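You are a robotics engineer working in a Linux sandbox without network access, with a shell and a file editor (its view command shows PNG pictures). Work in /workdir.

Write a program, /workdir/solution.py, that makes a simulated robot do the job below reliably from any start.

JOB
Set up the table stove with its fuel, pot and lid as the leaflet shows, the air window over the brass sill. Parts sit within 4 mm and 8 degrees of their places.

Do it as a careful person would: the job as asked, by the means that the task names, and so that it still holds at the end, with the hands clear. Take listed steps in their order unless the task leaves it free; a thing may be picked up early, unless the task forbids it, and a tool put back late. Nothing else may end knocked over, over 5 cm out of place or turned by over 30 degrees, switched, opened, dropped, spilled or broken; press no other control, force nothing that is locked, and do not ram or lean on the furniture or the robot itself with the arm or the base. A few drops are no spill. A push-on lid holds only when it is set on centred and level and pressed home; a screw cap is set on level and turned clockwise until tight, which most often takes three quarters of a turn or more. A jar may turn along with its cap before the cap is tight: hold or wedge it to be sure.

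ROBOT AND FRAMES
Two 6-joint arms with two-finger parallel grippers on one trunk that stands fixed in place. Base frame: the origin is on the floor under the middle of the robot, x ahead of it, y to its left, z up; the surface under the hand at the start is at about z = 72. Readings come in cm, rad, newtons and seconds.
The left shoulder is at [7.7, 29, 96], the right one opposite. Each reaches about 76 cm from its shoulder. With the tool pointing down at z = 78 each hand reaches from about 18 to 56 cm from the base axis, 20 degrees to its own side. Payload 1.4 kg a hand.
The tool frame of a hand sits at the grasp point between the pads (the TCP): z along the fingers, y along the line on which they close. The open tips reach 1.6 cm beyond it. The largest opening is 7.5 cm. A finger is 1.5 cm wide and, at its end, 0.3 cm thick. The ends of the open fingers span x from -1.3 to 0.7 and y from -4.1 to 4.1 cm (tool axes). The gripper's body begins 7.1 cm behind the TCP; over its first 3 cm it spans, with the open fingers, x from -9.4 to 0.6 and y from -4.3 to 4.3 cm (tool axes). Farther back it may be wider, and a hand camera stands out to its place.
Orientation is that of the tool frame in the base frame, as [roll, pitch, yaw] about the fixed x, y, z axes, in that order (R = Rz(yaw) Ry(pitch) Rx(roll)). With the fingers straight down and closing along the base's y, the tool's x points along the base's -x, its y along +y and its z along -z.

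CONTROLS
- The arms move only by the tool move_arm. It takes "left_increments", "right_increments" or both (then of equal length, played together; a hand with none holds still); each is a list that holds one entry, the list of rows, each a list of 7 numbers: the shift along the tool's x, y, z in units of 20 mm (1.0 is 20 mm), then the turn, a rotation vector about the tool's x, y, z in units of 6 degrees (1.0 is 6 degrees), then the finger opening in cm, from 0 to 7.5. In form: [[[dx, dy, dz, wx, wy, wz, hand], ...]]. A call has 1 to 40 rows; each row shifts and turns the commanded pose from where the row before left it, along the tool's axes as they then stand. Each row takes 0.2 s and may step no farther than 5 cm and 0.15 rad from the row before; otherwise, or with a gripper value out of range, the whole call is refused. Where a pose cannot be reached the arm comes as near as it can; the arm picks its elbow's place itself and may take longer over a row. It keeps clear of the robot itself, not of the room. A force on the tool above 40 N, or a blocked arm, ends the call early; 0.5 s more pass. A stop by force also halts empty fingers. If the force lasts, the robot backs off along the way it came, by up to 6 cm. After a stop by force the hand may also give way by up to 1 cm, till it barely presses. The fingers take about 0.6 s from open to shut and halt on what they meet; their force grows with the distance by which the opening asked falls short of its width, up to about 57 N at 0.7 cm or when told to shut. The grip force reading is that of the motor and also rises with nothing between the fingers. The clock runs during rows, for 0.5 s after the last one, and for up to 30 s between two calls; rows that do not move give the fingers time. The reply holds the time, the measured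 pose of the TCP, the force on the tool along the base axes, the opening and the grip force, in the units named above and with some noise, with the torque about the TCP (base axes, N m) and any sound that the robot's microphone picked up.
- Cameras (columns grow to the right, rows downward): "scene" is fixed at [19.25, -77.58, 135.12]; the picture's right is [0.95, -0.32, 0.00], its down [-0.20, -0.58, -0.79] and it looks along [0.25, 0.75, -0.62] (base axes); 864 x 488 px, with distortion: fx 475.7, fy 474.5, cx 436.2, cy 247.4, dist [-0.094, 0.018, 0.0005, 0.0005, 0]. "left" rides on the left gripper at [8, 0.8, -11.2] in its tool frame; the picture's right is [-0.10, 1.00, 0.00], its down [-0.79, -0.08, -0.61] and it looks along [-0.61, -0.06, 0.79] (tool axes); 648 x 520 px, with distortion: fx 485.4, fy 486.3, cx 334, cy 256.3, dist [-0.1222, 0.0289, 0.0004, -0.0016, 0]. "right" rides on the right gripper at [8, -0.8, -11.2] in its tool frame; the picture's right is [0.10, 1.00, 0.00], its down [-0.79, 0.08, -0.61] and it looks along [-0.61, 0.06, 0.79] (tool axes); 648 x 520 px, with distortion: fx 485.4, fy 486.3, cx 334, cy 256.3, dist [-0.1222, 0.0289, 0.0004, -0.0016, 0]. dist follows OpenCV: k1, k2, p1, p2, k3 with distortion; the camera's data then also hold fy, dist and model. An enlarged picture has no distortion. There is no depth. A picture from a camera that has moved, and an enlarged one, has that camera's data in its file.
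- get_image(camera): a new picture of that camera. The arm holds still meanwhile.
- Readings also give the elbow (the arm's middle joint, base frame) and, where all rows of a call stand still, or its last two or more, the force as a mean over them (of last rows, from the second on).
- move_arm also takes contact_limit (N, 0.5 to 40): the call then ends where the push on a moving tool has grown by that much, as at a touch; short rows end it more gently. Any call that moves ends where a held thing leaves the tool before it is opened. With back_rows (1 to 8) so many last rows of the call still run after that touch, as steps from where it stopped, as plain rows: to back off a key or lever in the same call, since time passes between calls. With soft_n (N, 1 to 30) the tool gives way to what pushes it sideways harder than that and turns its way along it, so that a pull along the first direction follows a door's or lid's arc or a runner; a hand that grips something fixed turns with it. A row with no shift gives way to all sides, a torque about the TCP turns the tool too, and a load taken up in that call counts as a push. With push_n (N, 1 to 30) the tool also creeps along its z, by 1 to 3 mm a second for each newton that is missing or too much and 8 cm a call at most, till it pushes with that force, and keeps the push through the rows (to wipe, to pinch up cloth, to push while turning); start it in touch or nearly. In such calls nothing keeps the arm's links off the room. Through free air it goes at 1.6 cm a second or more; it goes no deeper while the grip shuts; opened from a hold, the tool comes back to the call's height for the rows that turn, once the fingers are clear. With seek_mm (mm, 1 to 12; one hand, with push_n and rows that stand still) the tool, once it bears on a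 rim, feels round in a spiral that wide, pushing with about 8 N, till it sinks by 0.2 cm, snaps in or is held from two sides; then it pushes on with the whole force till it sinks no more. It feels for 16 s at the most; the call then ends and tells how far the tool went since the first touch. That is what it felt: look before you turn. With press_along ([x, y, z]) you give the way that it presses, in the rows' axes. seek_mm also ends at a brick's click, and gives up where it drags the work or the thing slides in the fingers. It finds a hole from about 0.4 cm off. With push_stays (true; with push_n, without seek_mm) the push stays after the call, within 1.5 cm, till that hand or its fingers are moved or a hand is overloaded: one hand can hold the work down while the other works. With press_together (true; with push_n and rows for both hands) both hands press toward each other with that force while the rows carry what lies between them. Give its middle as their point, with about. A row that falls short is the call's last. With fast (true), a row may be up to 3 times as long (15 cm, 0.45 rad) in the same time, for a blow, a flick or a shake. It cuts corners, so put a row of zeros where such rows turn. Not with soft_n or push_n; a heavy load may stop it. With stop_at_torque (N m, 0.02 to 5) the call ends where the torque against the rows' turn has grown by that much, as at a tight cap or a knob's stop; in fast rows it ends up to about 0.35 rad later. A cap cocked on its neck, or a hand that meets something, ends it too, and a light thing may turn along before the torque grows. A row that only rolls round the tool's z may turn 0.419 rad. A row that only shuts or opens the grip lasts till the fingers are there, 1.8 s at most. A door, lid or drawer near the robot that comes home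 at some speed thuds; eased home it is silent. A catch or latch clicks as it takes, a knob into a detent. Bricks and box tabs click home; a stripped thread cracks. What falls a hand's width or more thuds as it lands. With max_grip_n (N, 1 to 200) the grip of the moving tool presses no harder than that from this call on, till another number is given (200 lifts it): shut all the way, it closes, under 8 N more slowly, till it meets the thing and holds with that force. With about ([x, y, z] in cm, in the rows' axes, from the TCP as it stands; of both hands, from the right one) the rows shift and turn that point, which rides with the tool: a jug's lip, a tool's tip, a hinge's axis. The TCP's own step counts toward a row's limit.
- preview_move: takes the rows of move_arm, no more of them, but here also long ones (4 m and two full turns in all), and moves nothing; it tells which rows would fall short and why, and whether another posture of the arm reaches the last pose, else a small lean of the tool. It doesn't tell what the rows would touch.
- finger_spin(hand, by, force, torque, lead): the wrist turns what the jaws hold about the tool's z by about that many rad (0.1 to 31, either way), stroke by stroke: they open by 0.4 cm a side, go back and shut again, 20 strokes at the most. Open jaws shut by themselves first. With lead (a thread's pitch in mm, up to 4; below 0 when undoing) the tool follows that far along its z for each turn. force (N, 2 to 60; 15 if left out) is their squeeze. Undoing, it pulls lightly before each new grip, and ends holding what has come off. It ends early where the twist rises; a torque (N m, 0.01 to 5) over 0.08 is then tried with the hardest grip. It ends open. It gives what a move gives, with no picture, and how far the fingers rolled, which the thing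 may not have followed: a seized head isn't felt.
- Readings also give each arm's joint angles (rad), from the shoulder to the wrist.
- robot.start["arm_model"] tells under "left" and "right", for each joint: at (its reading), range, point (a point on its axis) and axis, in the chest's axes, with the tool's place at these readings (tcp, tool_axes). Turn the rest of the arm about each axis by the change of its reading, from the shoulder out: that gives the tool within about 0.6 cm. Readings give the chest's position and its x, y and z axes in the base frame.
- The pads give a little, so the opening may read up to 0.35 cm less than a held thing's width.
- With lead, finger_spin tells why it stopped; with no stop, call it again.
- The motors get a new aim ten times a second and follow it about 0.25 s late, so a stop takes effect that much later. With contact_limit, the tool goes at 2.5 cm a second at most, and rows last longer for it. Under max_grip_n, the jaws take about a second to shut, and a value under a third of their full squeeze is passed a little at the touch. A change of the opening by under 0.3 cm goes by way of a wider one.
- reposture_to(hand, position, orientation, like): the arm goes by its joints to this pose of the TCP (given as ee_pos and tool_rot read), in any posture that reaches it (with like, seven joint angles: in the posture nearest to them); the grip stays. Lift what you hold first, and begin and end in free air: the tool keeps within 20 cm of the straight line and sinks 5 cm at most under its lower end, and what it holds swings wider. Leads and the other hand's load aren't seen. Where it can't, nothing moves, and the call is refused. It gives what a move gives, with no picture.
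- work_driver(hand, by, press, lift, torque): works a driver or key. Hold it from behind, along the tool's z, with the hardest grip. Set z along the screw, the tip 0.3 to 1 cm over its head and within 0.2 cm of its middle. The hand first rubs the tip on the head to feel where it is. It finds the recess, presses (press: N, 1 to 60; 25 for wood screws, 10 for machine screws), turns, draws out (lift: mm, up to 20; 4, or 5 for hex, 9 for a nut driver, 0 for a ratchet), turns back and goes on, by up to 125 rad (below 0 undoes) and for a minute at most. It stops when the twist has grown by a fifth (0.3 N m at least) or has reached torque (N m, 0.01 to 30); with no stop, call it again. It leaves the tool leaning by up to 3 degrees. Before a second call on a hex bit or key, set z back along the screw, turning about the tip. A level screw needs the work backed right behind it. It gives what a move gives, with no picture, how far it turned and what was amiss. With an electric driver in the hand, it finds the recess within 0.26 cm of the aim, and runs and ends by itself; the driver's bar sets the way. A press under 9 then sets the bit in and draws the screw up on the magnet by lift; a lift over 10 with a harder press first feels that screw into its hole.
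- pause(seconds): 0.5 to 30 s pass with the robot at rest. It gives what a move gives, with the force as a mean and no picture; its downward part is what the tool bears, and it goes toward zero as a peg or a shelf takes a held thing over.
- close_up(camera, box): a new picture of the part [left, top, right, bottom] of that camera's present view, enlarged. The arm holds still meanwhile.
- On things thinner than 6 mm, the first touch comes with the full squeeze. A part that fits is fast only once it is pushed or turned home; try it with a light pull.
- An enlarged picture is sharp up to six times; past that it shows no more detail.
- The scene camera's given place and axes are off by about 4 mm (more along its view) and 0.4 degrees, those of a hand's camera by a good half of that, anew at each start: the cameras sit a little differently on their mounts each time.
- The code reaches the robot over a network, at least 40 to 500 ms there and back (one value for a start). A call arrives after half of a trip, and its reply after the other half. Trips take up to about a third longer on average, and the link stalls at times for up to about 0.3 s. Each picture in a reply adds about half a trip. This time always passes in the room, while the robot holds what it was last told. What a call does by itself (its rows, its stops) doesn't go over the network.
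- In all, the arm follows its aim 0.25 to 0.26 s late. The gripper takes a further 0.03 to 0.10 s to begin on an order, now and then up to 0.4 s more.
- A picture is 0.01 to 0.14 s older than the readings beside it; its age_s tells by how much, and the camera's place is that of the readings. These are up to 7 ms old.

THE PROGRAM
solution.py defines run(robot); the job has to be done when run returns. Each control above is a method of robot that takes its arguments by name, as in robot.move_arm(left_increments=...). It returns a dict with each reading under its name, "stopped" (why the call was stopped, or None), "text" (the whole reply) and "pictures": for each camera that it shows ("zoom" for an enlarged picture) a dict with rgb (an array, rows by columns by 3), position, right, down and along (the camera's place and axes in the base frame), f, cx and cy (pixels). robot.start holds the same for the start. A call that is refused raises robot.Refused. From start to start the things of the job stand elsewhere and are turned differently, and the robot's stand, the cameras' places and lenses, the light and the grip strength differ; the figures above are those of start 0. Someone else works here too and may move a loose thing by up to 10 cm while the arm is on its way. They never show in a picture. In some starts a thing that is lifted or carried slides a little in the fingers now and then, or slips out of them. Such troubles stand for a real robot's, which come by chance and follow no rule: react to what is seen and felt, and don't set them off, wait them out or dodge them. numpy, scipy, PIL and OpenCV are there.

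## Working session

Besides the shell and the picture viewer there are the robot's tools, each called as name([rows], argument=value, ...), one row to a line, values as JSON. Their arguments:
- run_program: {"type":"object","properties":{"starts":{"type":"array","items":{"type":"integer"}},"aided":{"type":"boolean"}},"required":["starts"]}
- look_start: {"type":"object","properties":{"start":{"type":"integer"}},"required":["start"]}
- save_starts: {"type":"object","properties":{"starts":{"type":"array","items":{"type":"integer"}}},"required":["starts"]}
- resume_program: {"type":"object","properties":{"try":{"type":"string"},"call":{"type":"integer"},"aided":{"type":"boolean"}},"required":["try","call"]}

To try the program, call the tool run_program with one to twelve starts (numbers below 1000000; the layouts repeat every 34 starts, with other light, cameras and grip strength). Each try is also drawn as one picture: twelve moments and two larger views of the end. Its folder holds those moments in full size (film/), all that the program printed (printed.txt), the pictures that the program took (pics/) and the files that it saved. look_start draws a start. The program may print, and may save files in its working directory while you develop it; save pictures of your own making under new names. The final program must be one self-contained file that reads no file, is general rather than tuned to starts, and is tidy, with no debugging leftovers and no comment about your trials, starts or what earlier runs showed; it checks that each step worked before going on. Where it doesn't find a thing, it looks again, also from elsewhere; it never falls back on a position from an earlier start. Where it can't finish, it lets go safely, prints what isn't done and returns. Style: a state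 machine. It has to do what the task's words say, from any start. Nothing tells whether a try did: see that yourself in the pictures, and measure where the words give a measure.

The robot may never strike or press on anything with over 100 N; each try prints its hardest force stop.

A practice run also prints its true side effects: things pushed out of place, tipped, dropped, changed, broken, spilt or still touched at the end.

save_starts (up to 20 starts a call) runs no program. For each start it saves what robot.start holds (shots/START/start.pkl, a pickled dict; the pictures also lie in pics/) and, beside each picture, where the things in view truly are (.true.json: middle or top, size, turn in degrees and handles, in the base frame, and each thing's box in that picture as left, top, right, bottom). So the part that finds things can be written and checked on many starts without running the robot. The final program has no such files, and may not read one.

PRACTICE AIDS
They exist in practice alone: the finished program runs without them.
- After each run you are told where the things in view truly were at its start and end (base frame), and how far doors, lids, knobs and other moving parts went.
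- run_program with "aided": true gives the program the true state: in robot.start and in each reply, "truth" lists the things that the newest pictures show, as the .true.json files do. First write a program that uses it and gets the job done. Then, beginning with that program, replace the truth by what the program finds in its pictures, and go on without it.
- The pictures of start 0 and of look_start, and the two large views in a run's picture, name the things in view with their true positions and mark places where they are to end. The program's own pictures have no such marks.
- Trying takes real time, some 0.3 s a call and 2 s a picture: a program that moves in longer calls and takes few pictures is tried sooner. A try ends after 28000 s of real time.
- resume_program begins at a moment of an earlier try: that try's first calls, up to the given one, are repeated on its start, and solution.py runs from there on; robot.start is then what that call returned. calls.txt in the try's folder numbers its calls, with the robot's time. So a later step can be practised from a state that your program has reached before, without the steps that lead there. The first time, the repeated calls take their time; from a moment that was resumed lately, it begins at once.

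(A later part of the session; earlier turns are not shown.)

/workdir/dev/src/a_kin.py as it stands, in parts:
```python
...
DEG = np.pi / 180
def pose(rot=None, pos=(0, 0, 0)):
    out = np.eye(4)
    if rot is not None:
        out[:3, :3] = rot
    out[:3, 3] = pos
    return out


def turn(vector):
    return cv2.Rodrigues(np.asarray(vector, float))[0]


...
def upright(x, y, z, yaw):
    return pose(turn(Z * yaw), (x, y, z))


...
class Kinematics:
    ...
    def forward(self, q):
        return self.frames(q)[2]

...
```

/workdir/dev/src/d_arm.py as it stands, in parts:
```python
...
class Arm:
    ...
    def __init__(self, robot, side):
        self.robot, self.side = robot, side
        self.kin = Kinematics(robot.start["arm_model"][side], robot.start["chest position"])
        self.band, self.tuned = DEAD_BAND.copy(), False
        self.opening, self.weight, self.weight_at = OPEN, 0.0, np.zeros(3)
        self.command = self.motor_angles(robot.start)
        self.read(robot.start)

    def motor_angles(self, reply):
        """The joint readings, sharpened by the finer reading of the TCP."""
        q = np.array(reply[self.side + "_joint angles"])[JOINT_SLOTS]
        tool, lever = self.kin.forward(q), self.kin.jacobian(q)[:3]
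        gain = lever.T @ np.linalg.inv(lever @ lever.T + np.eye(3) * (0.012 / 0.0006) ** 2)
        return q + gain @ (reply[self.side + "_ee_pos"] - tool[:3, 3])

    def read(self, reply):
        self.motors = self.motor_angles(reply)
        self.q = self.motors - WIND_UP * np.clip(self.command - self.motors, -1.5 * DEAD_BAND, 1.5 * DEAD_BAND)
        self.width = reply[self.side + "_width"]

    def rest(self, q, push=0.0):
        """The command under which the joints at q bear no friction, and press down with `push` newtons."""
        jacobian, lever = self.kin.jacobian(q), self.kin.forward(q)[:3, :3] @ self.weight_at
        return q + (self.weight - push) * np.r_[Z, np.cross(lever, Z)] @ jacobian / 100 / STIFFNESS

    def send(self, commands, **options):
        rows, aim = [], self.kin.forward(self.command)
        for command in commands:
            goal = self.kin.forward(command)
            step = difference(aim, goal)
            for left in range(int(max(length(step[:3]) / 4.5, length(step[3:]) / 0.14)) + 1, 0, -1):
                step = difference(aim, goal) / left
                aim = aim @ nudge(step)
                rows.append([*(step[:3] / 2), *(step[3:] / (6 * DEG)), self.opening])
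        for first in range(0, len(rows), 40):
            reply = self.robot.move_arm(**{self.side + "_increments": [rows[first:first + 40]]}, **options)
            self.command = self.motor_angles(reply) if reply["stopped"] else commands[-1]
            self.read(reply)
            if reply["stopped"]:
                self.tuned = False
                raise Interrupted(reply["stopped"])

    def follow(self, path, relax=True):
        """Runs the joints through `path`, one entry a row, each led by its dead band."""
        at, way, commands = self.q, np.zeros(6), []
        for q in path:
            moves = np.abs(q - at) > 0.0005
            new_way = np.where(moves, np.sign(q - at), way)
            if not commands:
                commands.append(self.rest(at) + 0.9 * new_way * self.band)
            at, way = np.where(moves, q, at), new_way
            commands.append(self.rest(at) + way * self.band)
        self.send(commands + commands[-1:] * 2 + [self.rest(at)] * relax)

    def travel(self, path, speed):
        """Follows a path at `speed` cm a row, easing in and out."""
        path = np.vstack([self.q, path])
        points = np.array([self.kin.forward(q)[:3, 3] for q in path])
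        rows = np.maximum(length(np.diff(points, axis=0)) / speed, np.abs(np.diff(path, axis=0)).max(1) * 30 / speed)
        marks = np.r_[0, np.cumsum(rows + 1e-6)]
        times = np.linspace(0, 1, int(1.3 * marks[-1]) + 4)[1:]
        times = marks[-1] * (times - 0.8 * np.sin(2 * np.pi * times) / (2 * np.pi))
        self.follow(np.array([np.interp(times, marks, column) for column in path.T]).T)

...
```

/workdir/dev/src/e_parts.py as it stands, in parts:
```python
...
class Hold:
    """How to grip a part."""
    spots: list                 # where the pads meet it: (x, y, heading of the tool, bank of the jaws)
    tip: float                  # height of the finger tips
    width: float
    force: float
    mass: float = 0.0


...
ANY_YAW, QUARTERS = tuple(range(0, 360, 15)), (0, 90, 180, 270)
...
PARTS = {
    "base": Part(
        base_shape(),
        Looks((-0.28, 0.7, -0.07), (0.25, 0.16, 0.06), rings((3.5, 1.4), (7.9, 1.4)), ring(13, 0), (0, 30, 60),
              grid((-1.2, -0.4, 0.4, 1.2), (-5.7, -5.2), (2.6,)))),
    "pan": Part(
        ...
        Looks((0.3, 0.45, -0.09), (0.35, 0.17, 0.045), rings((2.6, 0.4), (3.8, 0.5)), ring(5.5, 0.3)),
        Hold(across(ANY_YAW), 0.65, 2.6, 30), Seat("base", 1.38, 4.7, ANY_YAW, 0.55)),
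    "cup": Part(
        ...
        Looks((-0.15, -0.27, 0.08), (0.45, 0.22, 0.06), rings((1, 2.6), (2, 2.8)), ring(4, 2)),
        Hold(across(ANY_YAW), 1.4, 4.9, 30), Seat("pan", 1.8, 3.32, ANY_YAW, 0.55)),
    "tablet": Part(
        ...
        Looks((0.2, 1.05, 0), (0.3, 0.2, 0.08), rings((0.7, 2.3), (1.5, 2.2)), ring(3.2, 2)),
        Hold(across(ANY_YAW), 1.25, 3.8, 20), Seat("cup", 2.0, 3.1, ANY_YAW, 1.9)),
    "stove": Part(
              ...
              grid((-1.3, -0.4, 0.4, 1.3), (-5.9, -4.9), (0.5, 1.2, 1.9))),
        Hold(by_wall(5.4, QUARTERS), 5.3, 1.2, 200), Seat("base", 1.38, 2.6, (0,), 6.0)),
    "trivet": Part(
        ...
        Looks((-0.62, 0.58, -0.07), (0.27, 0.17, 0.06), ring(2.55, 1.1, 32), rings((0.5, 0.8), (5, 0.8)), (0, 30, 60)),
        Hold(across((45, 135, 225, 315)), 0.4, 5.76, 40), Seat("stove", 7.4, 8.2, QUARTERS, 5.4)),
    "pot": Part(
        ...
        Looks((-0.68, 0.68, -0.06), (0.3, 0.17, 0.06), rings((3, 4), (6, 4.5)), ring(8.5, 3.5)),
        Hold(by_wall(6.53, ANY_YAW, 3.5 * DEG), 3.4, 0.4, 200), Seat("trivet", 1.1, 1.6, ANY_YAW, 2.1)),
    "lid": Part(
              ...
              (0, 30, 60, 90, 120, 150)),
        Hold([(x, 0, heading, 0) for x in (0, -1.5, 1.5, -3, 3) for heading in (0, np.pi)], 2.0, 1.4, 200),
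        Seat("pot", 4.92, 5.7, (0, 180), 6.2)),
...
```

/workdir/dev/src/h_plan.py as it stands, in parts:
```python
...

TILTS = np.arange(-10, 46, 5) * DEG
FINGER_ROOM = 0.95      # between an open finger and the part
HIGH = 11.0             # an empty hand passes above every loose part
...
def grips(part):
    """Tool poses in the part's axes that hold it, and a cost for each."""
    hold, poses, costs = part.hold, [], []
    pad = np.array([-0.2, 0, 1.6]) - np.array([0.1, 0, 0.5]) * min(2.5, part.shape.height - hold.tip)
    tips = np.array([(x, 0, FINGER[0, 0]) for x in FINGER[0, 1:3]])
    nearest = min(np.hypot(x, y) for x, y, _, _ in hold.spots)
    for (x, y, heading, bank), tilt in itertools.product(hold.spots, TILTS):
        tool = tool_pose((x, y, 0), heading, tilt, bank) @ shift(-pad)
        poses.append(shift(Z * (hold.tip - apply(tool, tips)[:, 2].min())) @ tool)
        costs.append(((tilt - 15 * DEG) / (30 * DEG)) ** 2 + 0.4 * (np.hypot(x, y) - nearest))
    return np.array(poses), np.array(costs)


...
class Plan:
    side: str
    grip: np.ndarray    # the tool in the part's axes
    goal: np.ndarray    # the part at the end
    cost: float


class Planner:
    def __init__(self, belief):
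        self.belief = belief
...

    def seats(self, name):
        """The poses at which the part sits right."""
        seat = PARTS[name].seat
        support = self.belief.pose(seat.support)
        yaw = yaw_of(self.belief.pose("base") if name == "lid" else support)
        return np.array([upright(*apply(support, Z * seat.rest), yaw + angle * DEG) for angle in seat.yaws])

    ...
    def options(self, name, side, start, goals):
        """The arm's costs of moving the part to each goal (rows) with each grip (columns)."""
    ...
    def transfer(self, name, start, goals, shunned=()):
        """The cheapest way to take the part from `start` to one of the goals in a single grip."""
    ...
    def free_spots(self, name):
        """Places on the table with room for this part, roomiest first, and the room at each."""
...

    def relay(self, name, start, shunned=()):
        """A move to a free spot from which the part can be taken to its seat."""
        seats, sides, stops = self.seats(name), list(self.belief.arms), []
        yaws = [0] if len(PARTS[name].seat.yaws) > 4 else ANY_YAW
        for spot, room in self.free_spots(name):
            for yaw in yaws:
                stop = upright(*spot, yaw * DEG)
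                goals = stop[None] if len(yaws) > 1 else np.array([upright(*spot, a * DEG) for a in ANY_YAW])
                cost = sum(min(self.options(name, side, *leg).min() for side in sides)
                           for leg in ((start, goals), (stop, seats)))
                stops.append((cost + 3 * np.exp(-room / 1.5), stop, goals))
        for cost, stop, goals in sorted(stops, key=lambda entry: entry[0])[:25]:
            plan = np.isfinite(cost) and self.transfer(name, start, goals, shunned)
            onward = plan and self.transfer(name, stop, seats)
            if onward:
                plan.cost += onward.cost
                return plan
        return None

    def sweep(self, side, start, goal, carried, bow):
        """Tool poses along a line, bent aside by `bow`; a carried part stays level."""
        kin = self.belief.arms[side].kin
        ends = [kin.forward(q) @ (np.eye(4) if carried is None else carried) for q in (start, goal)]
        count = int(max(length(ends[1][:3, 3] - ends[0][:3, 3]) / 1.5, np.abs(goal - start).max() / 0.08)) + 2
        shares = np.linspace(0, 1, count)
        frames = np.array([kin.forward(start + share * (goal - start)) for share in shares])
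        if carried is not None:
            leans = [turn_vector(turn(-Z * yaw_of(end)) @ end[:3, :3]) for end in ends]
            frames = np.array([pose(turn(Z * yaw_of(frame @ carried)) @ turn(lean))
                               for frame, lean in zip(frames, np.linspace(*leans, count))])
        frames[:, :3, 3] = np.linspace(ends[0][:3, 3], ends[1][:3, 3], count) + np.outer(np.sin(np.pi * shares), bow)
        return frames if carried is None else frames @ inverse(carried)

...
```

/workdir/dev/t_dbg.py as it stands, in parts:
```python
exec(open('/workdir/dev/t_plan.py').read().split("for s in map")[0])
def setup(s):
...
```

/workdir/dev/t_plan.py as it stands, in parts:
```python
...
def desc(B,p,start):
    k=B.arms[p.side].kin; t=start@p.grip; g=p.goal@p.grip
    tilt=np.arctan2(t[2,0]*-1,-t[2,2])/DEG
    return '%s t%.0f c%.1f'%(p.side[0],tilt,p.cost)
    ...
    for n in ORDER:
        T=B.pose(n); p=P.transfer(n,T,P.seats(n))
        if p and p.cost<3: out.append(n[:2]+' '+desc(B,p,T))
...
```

```bash
cd /workdir; python3 - <<'E'
s=open('dev/src/h_plan.py').read()
s=s.replace("TILTS = np.arange(-10, 46, 5) * DEG\n","")
s=s.replace("itertools.product(hold.spots, TILTS):","itertools.product(hold.spots, np.arange(-10, hold.steepest + 1, 5) * DEG):")
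s=s.replace("costs.append(((tilt - 15 * DEG) / (30 * DEG)) ** 2 + 0.4 * (np.hypot(x, y) - nearest))","costs.append(np.hypot(1, (tilt - 15 * DEG) / (20 * DEG)) - 1 + 0.3 * (np.hypot(x, y) - nearest))")
s=s.replace('''    def seats(self, name):
        """The poses at which the part sits right."""''','''    def seats(self, name, yaws=None):
        """The poses at which the part sits right, or would but for its turn."""''').replace("for angle in seat.yaws])","for angle in yaws or seat.yaws])")
i=s.index('    def relay'); j=s.index('    def sweep')
s=s[:i]+'''    def relay(self, name, start, shunned):
        """A move to a stop from which a second grip takes the part to its seat. The lid can stop on the pot."""
        seats, sides, stops = self.seats(name), list(self.belief.arms), []
        spots = [(seats[0, :3, 3], np.inf)] if name == "lid" else self.free_spots(name)
        for spot, room in spots:
            turned = np.array([upright(*spot, yaw * DEG) for yaw in ANY_YAW])
            for goals in [turned] if PARTS[name].seat.yaws == ANY_YAW else turned[:, None]:
                cost = sum(min(self.options(name, side, *leg).min() for side in sides)
                           for leg in ((start, goals), (goals[0], seats)))
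                stops.append((cost + 3 * np.exp(-room / 1.5), goals))
        plans = []
        for cost, goals in sorted(stops, key=lambda stop: stop[0])[:30]:
            plan = np.isfinite(cost) and len(plans) < 4 and self.transfer(name, start, goals, shunned)
            onward = plan and self.transfer(name, plan.goal, seats)
            if onward:
                plans.append(Plan(plan.side, plan.grip, plan.goal, plan.cost + onward.cost, final=False))
        return min(plans, key=lambda plan: plan.cost, default=None)

    def plan(self, name, shunned):
        start = self.belief.pose(name)
        direct = self.transfer(name, start, self.seats(name), shunned)
        if direct and (direct.cost < 3 or self.belief.parents[name]):
            return direct
        relay = self.relay(name, start, shunned)
        return relay if not direct or relay and relay.cost + 1 < direct.cost else direct

'''+s[j:]
s=s.replace('''    cost: float


class Planner''','''    cost: float
    final: bool = True


class Planner''')
open('dev/src/h_plan.py','w').write(s)
s=open('dev/src/e_parts.py').read()
s=s.replace("    mass: float = 0.0\n","    weight: float\n    steepest: int = 45          # degrees by which the fingers may lean\n")
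for a,b in (("0.65, 2.6, 30)","0.65, 2.6, 30, 0.5)"),("1.4, 4.9, 30)","1.4, 4.9, 30, 0.5)"),("1.25, 3.8, 20)","1.25, 3.8, 20, 0.3)"),("5.3, 1.2, 200)","5.3, 1.2, 200, 3.5)"),("0.4, 5.76, 40)","0.4, 5.76, 40, 1.0)"),("3.4, 0.4, 200)","3.4, 0.4, 200, 3.0)"),("2.0, 1.4, 200)","2.0, 1.4, 200, 1.0, 75)")):
    assert a in s; s=s.replace(a,b)
open('dev/src/e_parts.py','w').write(s)
s=open('dev/src/d_arm.py').read()
i=s.index('    def follow'); j=s.index('    def travel')
s=s[:i]+'''    def follow(self, path, relax=True, push=0.0):
        """Runs the joints through `path`, one entry a row, each led by its dead band."""
        at, way, commands = self.q if self.aim is None else self.aim, np.zeros(6), []
        for q in path:
            moves = np.abs(q - at) > np.where(way * (q - at) > 0, 0, 0.002)
            at, way = np.where(moves, q, at), np.where(moves, np.sign(q - at), way)
            commands.append(self.rest(at, push) + way * self.band)
        self.send(commands + commands[-1:] * 2 + [self.rest(at)] * relax)
        self.aim = None if relax else at

'''+s[j:]
s=s.replace('''        rows, aim = [], self.kin.forward(self.command)
''','''        rows, aim, self.aim = [], self.kin.forward(self.command), None
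''').replace("        self.command = self.motor_angles(robot.start)\n","        self.command, self.aim = self.motor_angles(robot.start), None\n")
s=s.replace("def travel(self, path, speed):","def travel(self, path, speed, relax=True):").replace("for column in path.T]).T)","for column in path.T]).T, relax)")
open('dev/src/d_arm.py','w').write(s)
s=open('dev/t_plan.py').read()
i=s.index("        T=B.pose(n); p="); j=s.index("        sup=")
s=s[:i]+'''        T=B.pose(n); p=P.plan(n,()); o=n[:2]+' '+(desc(B,p,T) if p else 'NONE')
        if p and not p.final:
            p2=P.transfer(n,p.goal,P.seats(n)); o+=' >> '+desc(B,p2,p.goal)
        out.append(o)
'''+s[j:]
open('dev/t_plan.py','w').write(s)
E
export OMP_NUM_THREADS=1 OPENBLAS_NUM_THREADS=1; (timeout 400 python3 dev/t_plan.py 0 1 2 3 4 5 6 7 8 9 > /tmp/a.txt 2>&1 & timeout 400 python3 dev/t_plan.py 10 11 12 13 14 15 16 17 18 19 > /tmp/b.txt 2>&1; wait); cat /tmp/a.txt /tmp/b.txt | cut -c1-250 | head -40
```

```text
0 1s [54. -3.] pa r t30 c0.5 | cu l t35 c1.0 | ta l t35 c0.7 | st l t20 c1.4 >> l t35 c1.1 | tr l t35 c0.9 | po r t25 c0.4 | li l t50 c3.7
1 1s [54. -5.] pa r t30 c0.6 | cu l t35 c1.1 | ta l t35 c0.8 | st l t35 c0.9 | tr r t30 c0.6 | po r t25 c0.3 | li r t45 c4.3
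2 3s [ 46. -10.] pa r t15 c0.3 | cu r t45 c1.7 | ta r t35 c0.7 | st l t20 c0.9 >> r t20 c0.5 | tr r t-10 c2.2 | po r t20 c0.2 | li r t15 c3.6
3 4s [42. -6.] pa r t10 c1.3 | cu l t20 c0.4 | ta r t45 c1.7 | st l t20 c0.4 | tr r t25 c1.3 | po r t20 c0.2 | li r t-10 c3.8 >> l t35 c1.0
4 0s [52. -6.] pa r t25 c0.3 | cu r t35 c0.7 | ta l t35 c0.7 | st l t35 c1.1 | tr r t25 c0.6 | po r t25 c0.3 | li r t40 c2.4
5 0s [48.  2.] pa r t25 c0.4 | cu l t20 c0.5 | ta l t20 c0.4 | st l t20 c0.3 | tr l t20 c0.4 | po r t25 c0.3 | li r t35 c1.6
6 5s [44.  2.] pa r t25 c0.4 | cu l t20 c0.8 | ta l t20 c0.3 | st l t20 c0.2 | tr l t20 c0.4 | po r t20 c0.3 | li r t-10 c5.6 >> l t35 c1.1
7 1s [56. -6.] pa r t30 c0.5 | cu l t40 c1.0 | ta r t35 c0.7 | st l t45 c1.7 | tr r t30 c1.1 | po r t30 c0.4 | li r t40 c5.0 >> l t70 c3.4
8 2s [55. -3.] pa l t35 c1.0 | cu r t45 c1.4 | ta l t35 c0.7 | st l t20 c1.6 >> r t35 c0.8 | tr r t30 c0.8 | po r t25 c0.4 | li r t40 c4.0 >> l t60 c2.6
9 1s [50. -9.] pa r t20 c0.2 | cu r t20 c0.5 | ta r t35 c0.6 | st l t20 c1.0 >> r t25 c0.6 | tr r t20 c0.7 | po r t25 c0.2 | li r t25 c1.0
10 1s [ 55. -10.] pa r t25 c0.3 | cu r t30 c0.5 | ta r t45 c1.4 | st r t40 c1.1 | tr r t25 c0.5 | po r t25 c0.3 | li r t50 c4.3
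11 2s [ 44. -10.] pa r t20 c0.2 | cu r t30 c0.5 | ta l t30 c0.8 | st l t25 c0.6 | tr r t15 c0.6 | po r t20 c0.2 | li r t-10 c3.6
12 1s [42. -6.] pa r t35 c1.2 | cu l t20 c0.8 | ta r t25 c0.5 | st l t20 c0.5 | tr l t30 c1.7 | po r t20 c0.2 | li r t25 c1.0
13 2s [ 52. -26.] pa r t20 c0.2 | cu r t20 c0.3 | ta r t30 c0.5 | st l t20 c1.0 >> r t20 c0.5 | tr r t20 c0.5 | po r t20 c0.2 | li r t-5 c4.5
14 0s [46. -9.] pa r t25 c0.3 | cu l t30 c0.7 | ta l t30 c0.9 | st l t30 c0.6 | tr r t15 c0.7 | po r t20 c0.2 | li r t25 c1.7
15 1s [44.  1.] pa r t35 c0.8 | cu l t20 c0.3 | ta l t20 c0.2 | st l t20 c0.3 | tr r t30 c0.9 | po r t20 c0.2 | li r t-10 c5.7 >> l t35 c1.2
16 2s [54. -4.] pa r t30 c0.4 | cu l t35 c0.9 | ta l t35 c0.8 | st l t20 c1.7 >> l t35 c1.1 | tr r t30 c0.6 | po r t25 c0.4 | li r t50 c4.3
17 1s [49.  0.] pa r t25 c0.3 | cu l t20 c0.9 | ta l t25 c0.4 | st l t25 c0.9 | tr l t20 c0.8 | po r t25 c0.3 | li l t45 c1.4
18 3s [44.  2.] pa l t15 c0.3 | cu l t-10 c2.9 | ta l t20 c0.4 | st l t20 c0.9 >> l t20 c0.4 | tr l t20 c0.3 | po r t25 c0.2 | li r t20 c7.0 >> r t35 c0.8
19 1s [ 53. -12.] pa r t20 c0.2 | cu r t30 c0.4 | ta l t40 c1.3 | st l t45 c1.9 | tr r t20 c0.4 | po r t25 c0.3 | li r t45 c3.9
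```

```bash
cd /workdir; wc -l dev/src/*.py; cat dev/src/0_head.py dev/src/a_kin.py dev/src/b_shape.py
```

```text
   17 dev/src/0_head.py
  166 dev/src/a_kin.py
  197 dev/src/b_shape.py
  171 dev/src/c_view.py
  144 dev/src/d_arm.py
  135 dev/src/e_parts.py
  148 dev/src/f_belief.py
  222 dev/src/g_eyes.py
  251 dev/src/h_plan.py
 1451 total
"""Sets up the table stove as its leaflet shows: pan, cup, tablet, stove, trivet, pot and lid.

The parts are found by fitting their edges to the pictures. A Kalman filter keeps their poses, and
with them the errors of the arms and cameras. For each part a state machine finds it, plans a grip,
carries it over its seat, lines it up under the eye of the other hand, lowers it and checks it.
Lengths are in cm, angles in rad.
"""
import itertools
from dataclasses import dataclass
from enum import Enum, auto
from functools import cached_property

import cv2
import numpy as np
from scipy.spatial import ConvexHull
from scipy.spatial.transform import Rotation

# --------------------------------------------------------------------------------------
# Poses (4 x 4 matrices, cm and rad)
# --------------------------------------------------------------------------------------

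X, Y, Z = np.eye(3)
DEG = np.pi / 180


def pose(rot=None, pos=(0, 0, 0)):
    out = np.eye(4)
    if rot is not None:
        out[:3, :3] = rot
    out[:3, 3] = pos
    return out


def turn(vector):
    return cv2.Rodrigues(np.asarray(vector, float))[0]


def turn_vector(rot):
    return Rotation.from_matrix(rot).as_rotvec()


def shift(vector):
    return pose(None, vector)


def upright(x, y, z, yaw):
    return pose(turn(Z * yaw), (x, y, z))


def inverse(frame):
    return np.linalg.inv(frame)


def apply(frame, points):
    return np.asarray(points) @ frame[:3, :3].T + frame[:3, 3]


def nudge(step):
    return pose(turn(step[3:]), step[:3])


def difference(first, second):
    """The shift and turn from one pose to another, in the axes of the first."""
    rel = inverse(first) @ second
    return np.r_[rel[:3, 3], turn_vector(rel[:3, :3])]


def adjoint(frame):
    """Carries a small shift and turn out of the axes of this pose into those of its parent."""
    rot = frame[:3, :3]
    return np.block([[rot, np.cross(frame[:3, 3], rot.T).T], [np.zeros((3, 3)), rot]])


def yaw_of(frame):
    return np.arctan2(frame[1, 0] - frame[0, 1], frame[0, 0] + frame[1, 1])


def lean_of(frame):
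    return np.arccos(np.clip(frame[2, 2], -1, 1))


def wrap(angle, period=2 * np.pi):
    return (angle + period / 2) % period - period / 2


def unit(vectors):
    return vectors / (np.linalg.norm(vectors, axis=-1, keepdims=True) + 1e-12)


def length(vectors):
    return np.linalg.norm(vectors, axis=-1)


def ring(radius, height, count=16):
    angles = 2 * np.pi * np.arange(count) / count
    return np.c_[radius * np.cos(angles), radius * np.sin(angles), np.full(count, height)]


def grid(xs, ys, zs):
    return np.array(list(itertools.product(xs, ys, zs)), float)


def spread(sideways, upward, lean, yaw):
    """The covariance of a pose with these standard deviations."""
    return np.diag(np.array([sideways, sideways, upward, lean, lean, yaw]) ** 2)


# --------------------------------------------------------------------------------------
# Arm kinematics. Joints: base yaw, shoulder, elbow, wrist pitch, wrist swing, roll
# --------------------------------------------------------------------------------------

SHOULDER_OUT, UPPER_ARM, FOREARM, WRIST_DROP = 2.0, 26.4, np.array([24.5, 6.0]), 7.4
TCP_FROM_WRIST = np.array([4.4, 0.0, 16.63])
TOOL_DOWN = np.diag([-1.0, 1.0, -1.0])
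JOINT_SLOTS = [0, 1, 3, 4, 5, 6]


class Kinematics:
    def __init__(self, model, chest):
        self.origin = np.array([*model["point"][0][:2], model["point"][1][2]]) + np.round(chest, 1)
        self.sign = np.sign(model["axis"][0][2])
        self.limits = np.array(model["range"])[JOINT_SLOTS]

    def frames(self, q):
        """Points on the six joint axes, their directions, and the tool's pose."""
        base = turn(Z * self.sign * q[0])
        shoulder = self.origin + base @ X * SHOULDER_OUT
        elbow = shoulder + base @ turn(Y * q[1]) @ Z * UPPER_ARM
        knuckle = elbow + base @ turn(Y * (q[1] + q[2] - np.pi / 2)) @ [FOREARM[0], 0, FOREARM[1]]
        pitched = base @ turn(Y * (q[1] + q[2] + q[3] - np.pi))
        wrist = knuckle - pitched @ Z * WRIST_DROP
        swung = pitched @ turn(-X * self.sign * (q[4] - np.pi / 2))
        rot = swung @ turn(-Z * self.sign * q[5]) @ TOOL_DOWN
        points = np.array([self.origin, shoulder, elbow, knuckle, wrist, wrist])
        axes = np.array([Z * self.sign, base @ Y, base @ Y, base @ Y,
                         -self.sign * pitched @ X, -self.sign * swung @ Z])
        return points, axes, pose(rot, wrist + rot @ TCP_FROM_WRIST)

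    def forward(self, q):
        return self.frames(q)[2]

    def jacobian(self, q):
        """Shift of the TCP and turn of the tool (base axes) for each joint."""
        points, axes, tool = self.frames(q)
        return np.vstack([np.cross(axes, tool[:3, 3] - points).T, axes.T])

    def solve(self, tools):
        """Joint angles for one tool pose or a stack of them; NaN where out of reach."""
        rot = tools[..., :3, :3] @ TOOL_DOWN
        wrist = tools[..., :3, 3] - tools[..., :3, :3] @ TCP_FROM_WRIST - self.origin
        yaw = np.arctan2(wrist[..., 1], wrist[..., 0])
        cos, sin = np.cos(yaw)[..., None], np.sin(yaw)[..., None]
        outward = cos * rot[..., 0, :] + sin * rot[..., 1, :]
        sideways = cos * rot[..., 1, :] - sin * rot[..., 0, :]
        pitch = np.arctan2(outward[..., 2], rot[..., 2, 2])
        swing = -np.arcsin(np.clip(sideways[..., 2], -1, 1))
        roll = np.arctan2(sideways[..., 0], sideways[..., 1])
        out = length(wrist[..., :2]) - SHOULDER_OUT + WRIST_DROP * np.sin(pitch)
        up = wrist[..., 2] + WRIST_DROP * np.cos(pitch)
        forearm = length(FOREARM)
        with np.errstate(invalid="ignore"):
            bend = np.arccos((out ** 2 + up ** 2 - UPPER_ARM ** 2 - forearm ** 2) / (2 * UPPER_ARM * forearm))
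        shoulder = np.arctan2(out, up) - np.arctan2(forearm * np.sin(bend), UPPER_ARM + forearm * np.cos(bend))
        elbow = bend + np.arctan2(FOREARM[1], FOREARM[0])
        return np.stack([self.sign * yaw, shoulder, elbow, pitch + np.pi - shoulder - elbow,
                         np.pi / 2 - self.sign * swing, -self.sign * roll], axis=-1)

    def margin(self, q):
        """How far (rad) the joints stay from their ends and the elbow from being straight."""
        low = self.limits[:, 0].copy()
        low[2] = 0.45
        room = np.minimum(q - low, self.limits[:, 1] - q).min(axis=-1)
        return np.where(np.isnan(room), -1.0, room)

    def strain(self, q):
        """A cost that grows toward the ends of the joints' ranges, and is infinite at them."""
        margin = self.margin(q)
        return np.where(margin > 0.08, 4 * np.exp(-margin / 0.2) + 0.3 * (q[..., 4] - np.pi / 2) ** 2, np.inf)


def tool_pose(point, heading, tilt, bank=0.0):
    """The tool with its camera behind `heading` and its fingers leaning that way by `tilt`."""
    return pose(turn(Z * heading) @ turn(X * bank) @ turn(-Y * tilt) @ TOOL_DOWN, point)


# --------------------------------------------------------------------------------------
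# Solids and the edges they show to a camera
# --------------------------------------------------------------------------------------

EDGE_SPACING = 0.35
SIDE_NORMALS = ring(1, 0)
ROOF_NORMALS = np.vstack([ring(np.cos(angle), np.sin(angle)) for angle in (30 * DEG, 60 * DEG)] + [Z])


class Convex:
    """A convex solid, given by its corners; its edges are rounded by `radius`."""

    def __init__(self, corners, radius=0.0):
        self.corners, self.radius = np.asarray(corners, float), radius
        self.planes = np.unique(np.round(ConvexHull(self.corners).equations, 6) + 0.0, axis=0)

    def distance(self, points):
        return (points @ self.planes[:, :3].T + self.planes[:, 3]).max(axis=-1)

    def hides(self, eye, points, grow=0.0):
        start = self.planes[:, :3] @ eye + self.planes[:, 3] - grow
        slope = (points - eye) @ self.planes[:, :3].T
        crossing = -start / np.where(np.abs(slope) < 1e-9, 1e-9, slope)
        enter = np.where(slope <= -1e-9, crossing, 0).max(axis=1)
        leave = np.where(slope > -1e-9, crossing, 1).min(axis=1)
        return np.maximum(enter, 0) < np.minimum(leave, 1)

    def edges(self):
        """Rows of point, the two face normals, the rounding, and whether it shows as a crease."""
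        on_plane = np.abs(self.corners @ self.planes[:, :3].T + self.planes[:, 3]) < 1e-4
        rows = []
        for i, j in itertools.combinations(range(len(self.planes)), 2):
            ends = self.corners[on_plane[:, i] & on_plane[:, j]]
            if len(ends) == 2:
                count = max(1, int(round(length(ends[1] - ends[0]) / EDGE_SPACING)))
                rows += [np.r_[ends[0] + (ends[1] - ends[0]) * (k + 0.5) / count,
                               self.planes[i, :3], self.planes[j, :3], self.radius, 1] for k in range(count)]
        return np.array(rows)

    def outline(self, eye):
        return np.zeros((0, 3)), np.zeros((0, 3)), np.zeros((0, 3))


def solid(corners, quarter=0, radius=0.0):
    return Convex(np.array(corners, float) @ np.round(turn(Z * quarter * np.pi / 2)).T, radius)


def block(xs, ys, zs, quarter=0, radius=0.0):
    return solid(grid(xs, ys, zs), quarter, radius)


class Lathe:
    """A solid of revolution; the profile runs counter-clockwise in (radius, height)."""

    def __init__(self, profile, smooth=()):
        self.profile, self.smooth = np.array(profile, float), smooth
        self.steps = np.roll(self.profile, -1, axis=0) - self.profile
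        self.normals = unit(np.c_[self.steps[:, 1], -self.steps[:, 0]])

    def distance(self, points):
        flat = np.stack([length(points[..., :2]), points[..., 2]], axis=-1)[..., None, :]
        rel = flat - self.profile
        along = np.clip((rel * self.steps).sum(-1) / (self.steps ** 2).sum(-1), 0, 1)
        gap = length(rel - along[..., None] * self.steps).min(axis=-1)
        rise = np.where(self.steps[:, 1] == 0, 1e-12, self.steps[:, 1])
        level = rel[..., 1] / rise
        crossings = ((level >= 0) & (level < 1) & (level * self.steps[:, 0] > rel[..., 0])).sum(axis=-1)
        return np.where(crossings % 2 == 1, -gap, gap)

    def hides(self, eye, points, grow=0.0):
        ray, hidden = points - eye, np.zeros(len(points), bool)
        for (radius, height), (out, up) in zip(self.profile, self.steps):
            if abs(up) < 1e-6:
                t = (height - eye[2]) / (ray[:, 2] + 1e-12)
                reached = length(eye[:2] + t[:, None] * ray[:, :2])
                hidden |= (t > 0) & (t < 1) & (np.abs(reached - radius - out / 2) < abs(out) / 2 + grow)
                continue
            start, rate = radius + out / up * (eye[2] - height), out / up * ray[:, 2]
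            a = (ray[:, :2] ** 2).sum(1) - rate ** 2 + 1e-12
            b = ray[:, :2] @ eye[:2] - start * rate
            square = b * b - a * (eye[:2] @ eye[:2] - start ** 2)
            for sign in (-1, 1):
                t = (-b + sign * np.sqrt(np.maximum(square, 0))) / a
                level = (eye[2] + t * ray[:, 2] - height) / up
                hidden |= (square > 0) & (t > 0) & (t < 1) & (level >= 0) & (level <= 1)
        return hidden

    def edges(self):
        rows = []
        for i, (radius, height) in enumerate(self.profile):
            if radius > 0:
                count = int(np.clip(2 * np.pi * radius / EDGE_SPACING * 1.3, 16, 110))
                angle = 2 * np.pi * (np.arange(count) + 0.5) / count
                radial = np.c_[np.cos(angle), np.sin(angle), 0 * angle]
                sides = [radial * out + Z * up for out, up in self.normals[[i - 1, i]]]
                rows.append(np.c_[radial * radius + Z * height, sides[0], sides[1],
                                  np.zeros(count), np.full(count, i not in self.smooth)])
        return np.vstack(rows)

    def outline(self, eye):
        """Points, directions and outward normals where the round walls turn away from the eye."""
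        rows = []
        for (radius, height), step, (out, up) in zip(self.profile, self.steps, self.normals):
            cos = (out * radius + up * (height - eye[2])) / (out * length(eye[:2]) + 1e-9)
            if out < 0.2 or abs(cos) >= 1:
                continue
            count = max(1, int(round(length(step) / EDGE_SPACING * 1.3)))
            for sign in (-1, 1):
                angle = np.arctan2(eye[1], eye[0]) + sign * np.arccos(cos)
                radial = np.array([np.cos(angle), np.sin(angle), 0])
                direction = radial * step[0] + Z * step[1]
                rows += [np.r_[radial * radius + Z * height + direction * (k + 0.5) / count,
                               unit(direction), radial * out + Z * up] for k in range(count)]
        rows = np.array(rows).reshape(-1, 9)
        return rows[:, :3], rows[:, 3:6], rows[:, 6:]


class Shape:
    """A union of solids, standing on z = 0."""

    def __init__(self, solids):
        self.solids = solids
        rows = []
        for piece in solids:
            row = piece.edges()
            others = [other for other in solids if other is not piece]
            if others:
                # Where solids meet, an edge is buried, flush, or turned into an inside corner.
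                first, second = row[:, 3:6], row[:, 6:9]
                cos = (first * second).sum(1)[:, None]
                past = unit(first - cos * second), unit(second - cos * first)
                filled = [np.min([other.distance(row[:, :3] + 0.02 * way) for other in others], axis=0) < 0
                          for way in (first + second, 0.5 * first - past[1], 0.5 * second - past[0],
                                      past[0] - 0.1 * second, past[1] - 0.1 * first)]
                corner = filled[0] & (filled[1] != filled[2])
                row[corner, 9] = 0
                row[corner & filled[1], 3:6] *= -1
                row[corner & filled[2], 6:9] *= -1
                row = row[corner | ~np.any(filled, axis=0)]
            rows.append(row)
        self.rows = np.vstack(rows)
        self.points = self.rows[:, :3]
        self.height = self.points[:, 2].max()
        self.radius = length(self.points[:, :2]).max()
        self.middle = (self.points.min(axis=0) + self.points.max(axis=0)) / 2
        self.half_size = self.points.max(axis=0) - self.middle
        self.extent = length(self.points - self.middle).max()

    def distance(self, points):
        """How far the points lie outside; for those well away, a lower bound."""
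        gap = length(np.maximum(np.abs(points - self.middle) - self.half_size, 0))
        near = gap < 5
        if near.any():
            exact = np.min([piece.distance(points[near]) for piece in self.solids], axis=0)
            gap[near] = np.where(gap[near] > 0, np.maximum(gap[near], exact), exact)
        return gap

    def roof(self, points, grow):
        """How far the points must rise to leave the shape's hull, grown by `grow`."""
        sides, roofs = ((self.points @ normals.T).max(axis=0) + grow[..., None] - points @ normals.T
                        for normals in (SIDE_NORMALS, ROOF_NORMALS))
        return np.where(sides.min(axis=-1) > 0, (roofs / ROOF_NORMALS[:, 2]).min(axis=-1), 0)

    def hides(self, eye, points, grow=0.0):
        hidden = passes_through(eye, points, self.middle[None], self.extent + grow)
        if hidden.any():
            hidden[hidden] = np.any([piece.hides(eye, points[hidden], grow) for piece in self.solids], axis=0)
        return hidden

    def edges_from(self, eye):
        """Points and directions of the edges that the eye can see."""
        first, second = self.rows[:, 3:6], self.rows[:, 6:9]
        sight = unit(eye - self.points)
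        facing = (first * sight).sum(1)[:, None], (second * sight).sum(1)[:, None]
        contour = facing[0] * facing[1] < 0
        outward = unit(np.where(contour, first * np.abs(facing[1]) + second * np.abs(facing[0]), first + second))
        probe = self.points + 0.02 * unit(first + second)
        point = self.points + self.rows[:, 9:10] * (outward - first - second)
        keep = contour[:, 0] | (self.rows[:, 10] > 0) & (facing[0][:, 0] > 0)
        found = [(point[keep], unit(np.cross(first, second))[keep], probe[keep])]
        for piece in self.solids:
            point, direction, outward = piece.outline(eye)
            found.append((point, direction, point + 0.02 * outward))
        point, direction, probe = (np.concatenate(column) for column in zip(*found))
        seen = ~self.hides(eye, probe + 0.02 * unit(eye - probe))
        return point[seen], direction[seen]


def passes_through(eye, points, centres, radii):
    """Whether the line from the eye to each point meets one of these balls."""
    rays, centres = points - eye, centres - eye
    squared = (rays ** 2).sum(1)[:, None]
    along = rays @ centres.T
    share = np.clip(along / squared, 0, 1)
    return ((centres ** 2).sum(1) - 2 * share * along + share ** 2 * squared < radii ** 2).any(axis=1)
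```

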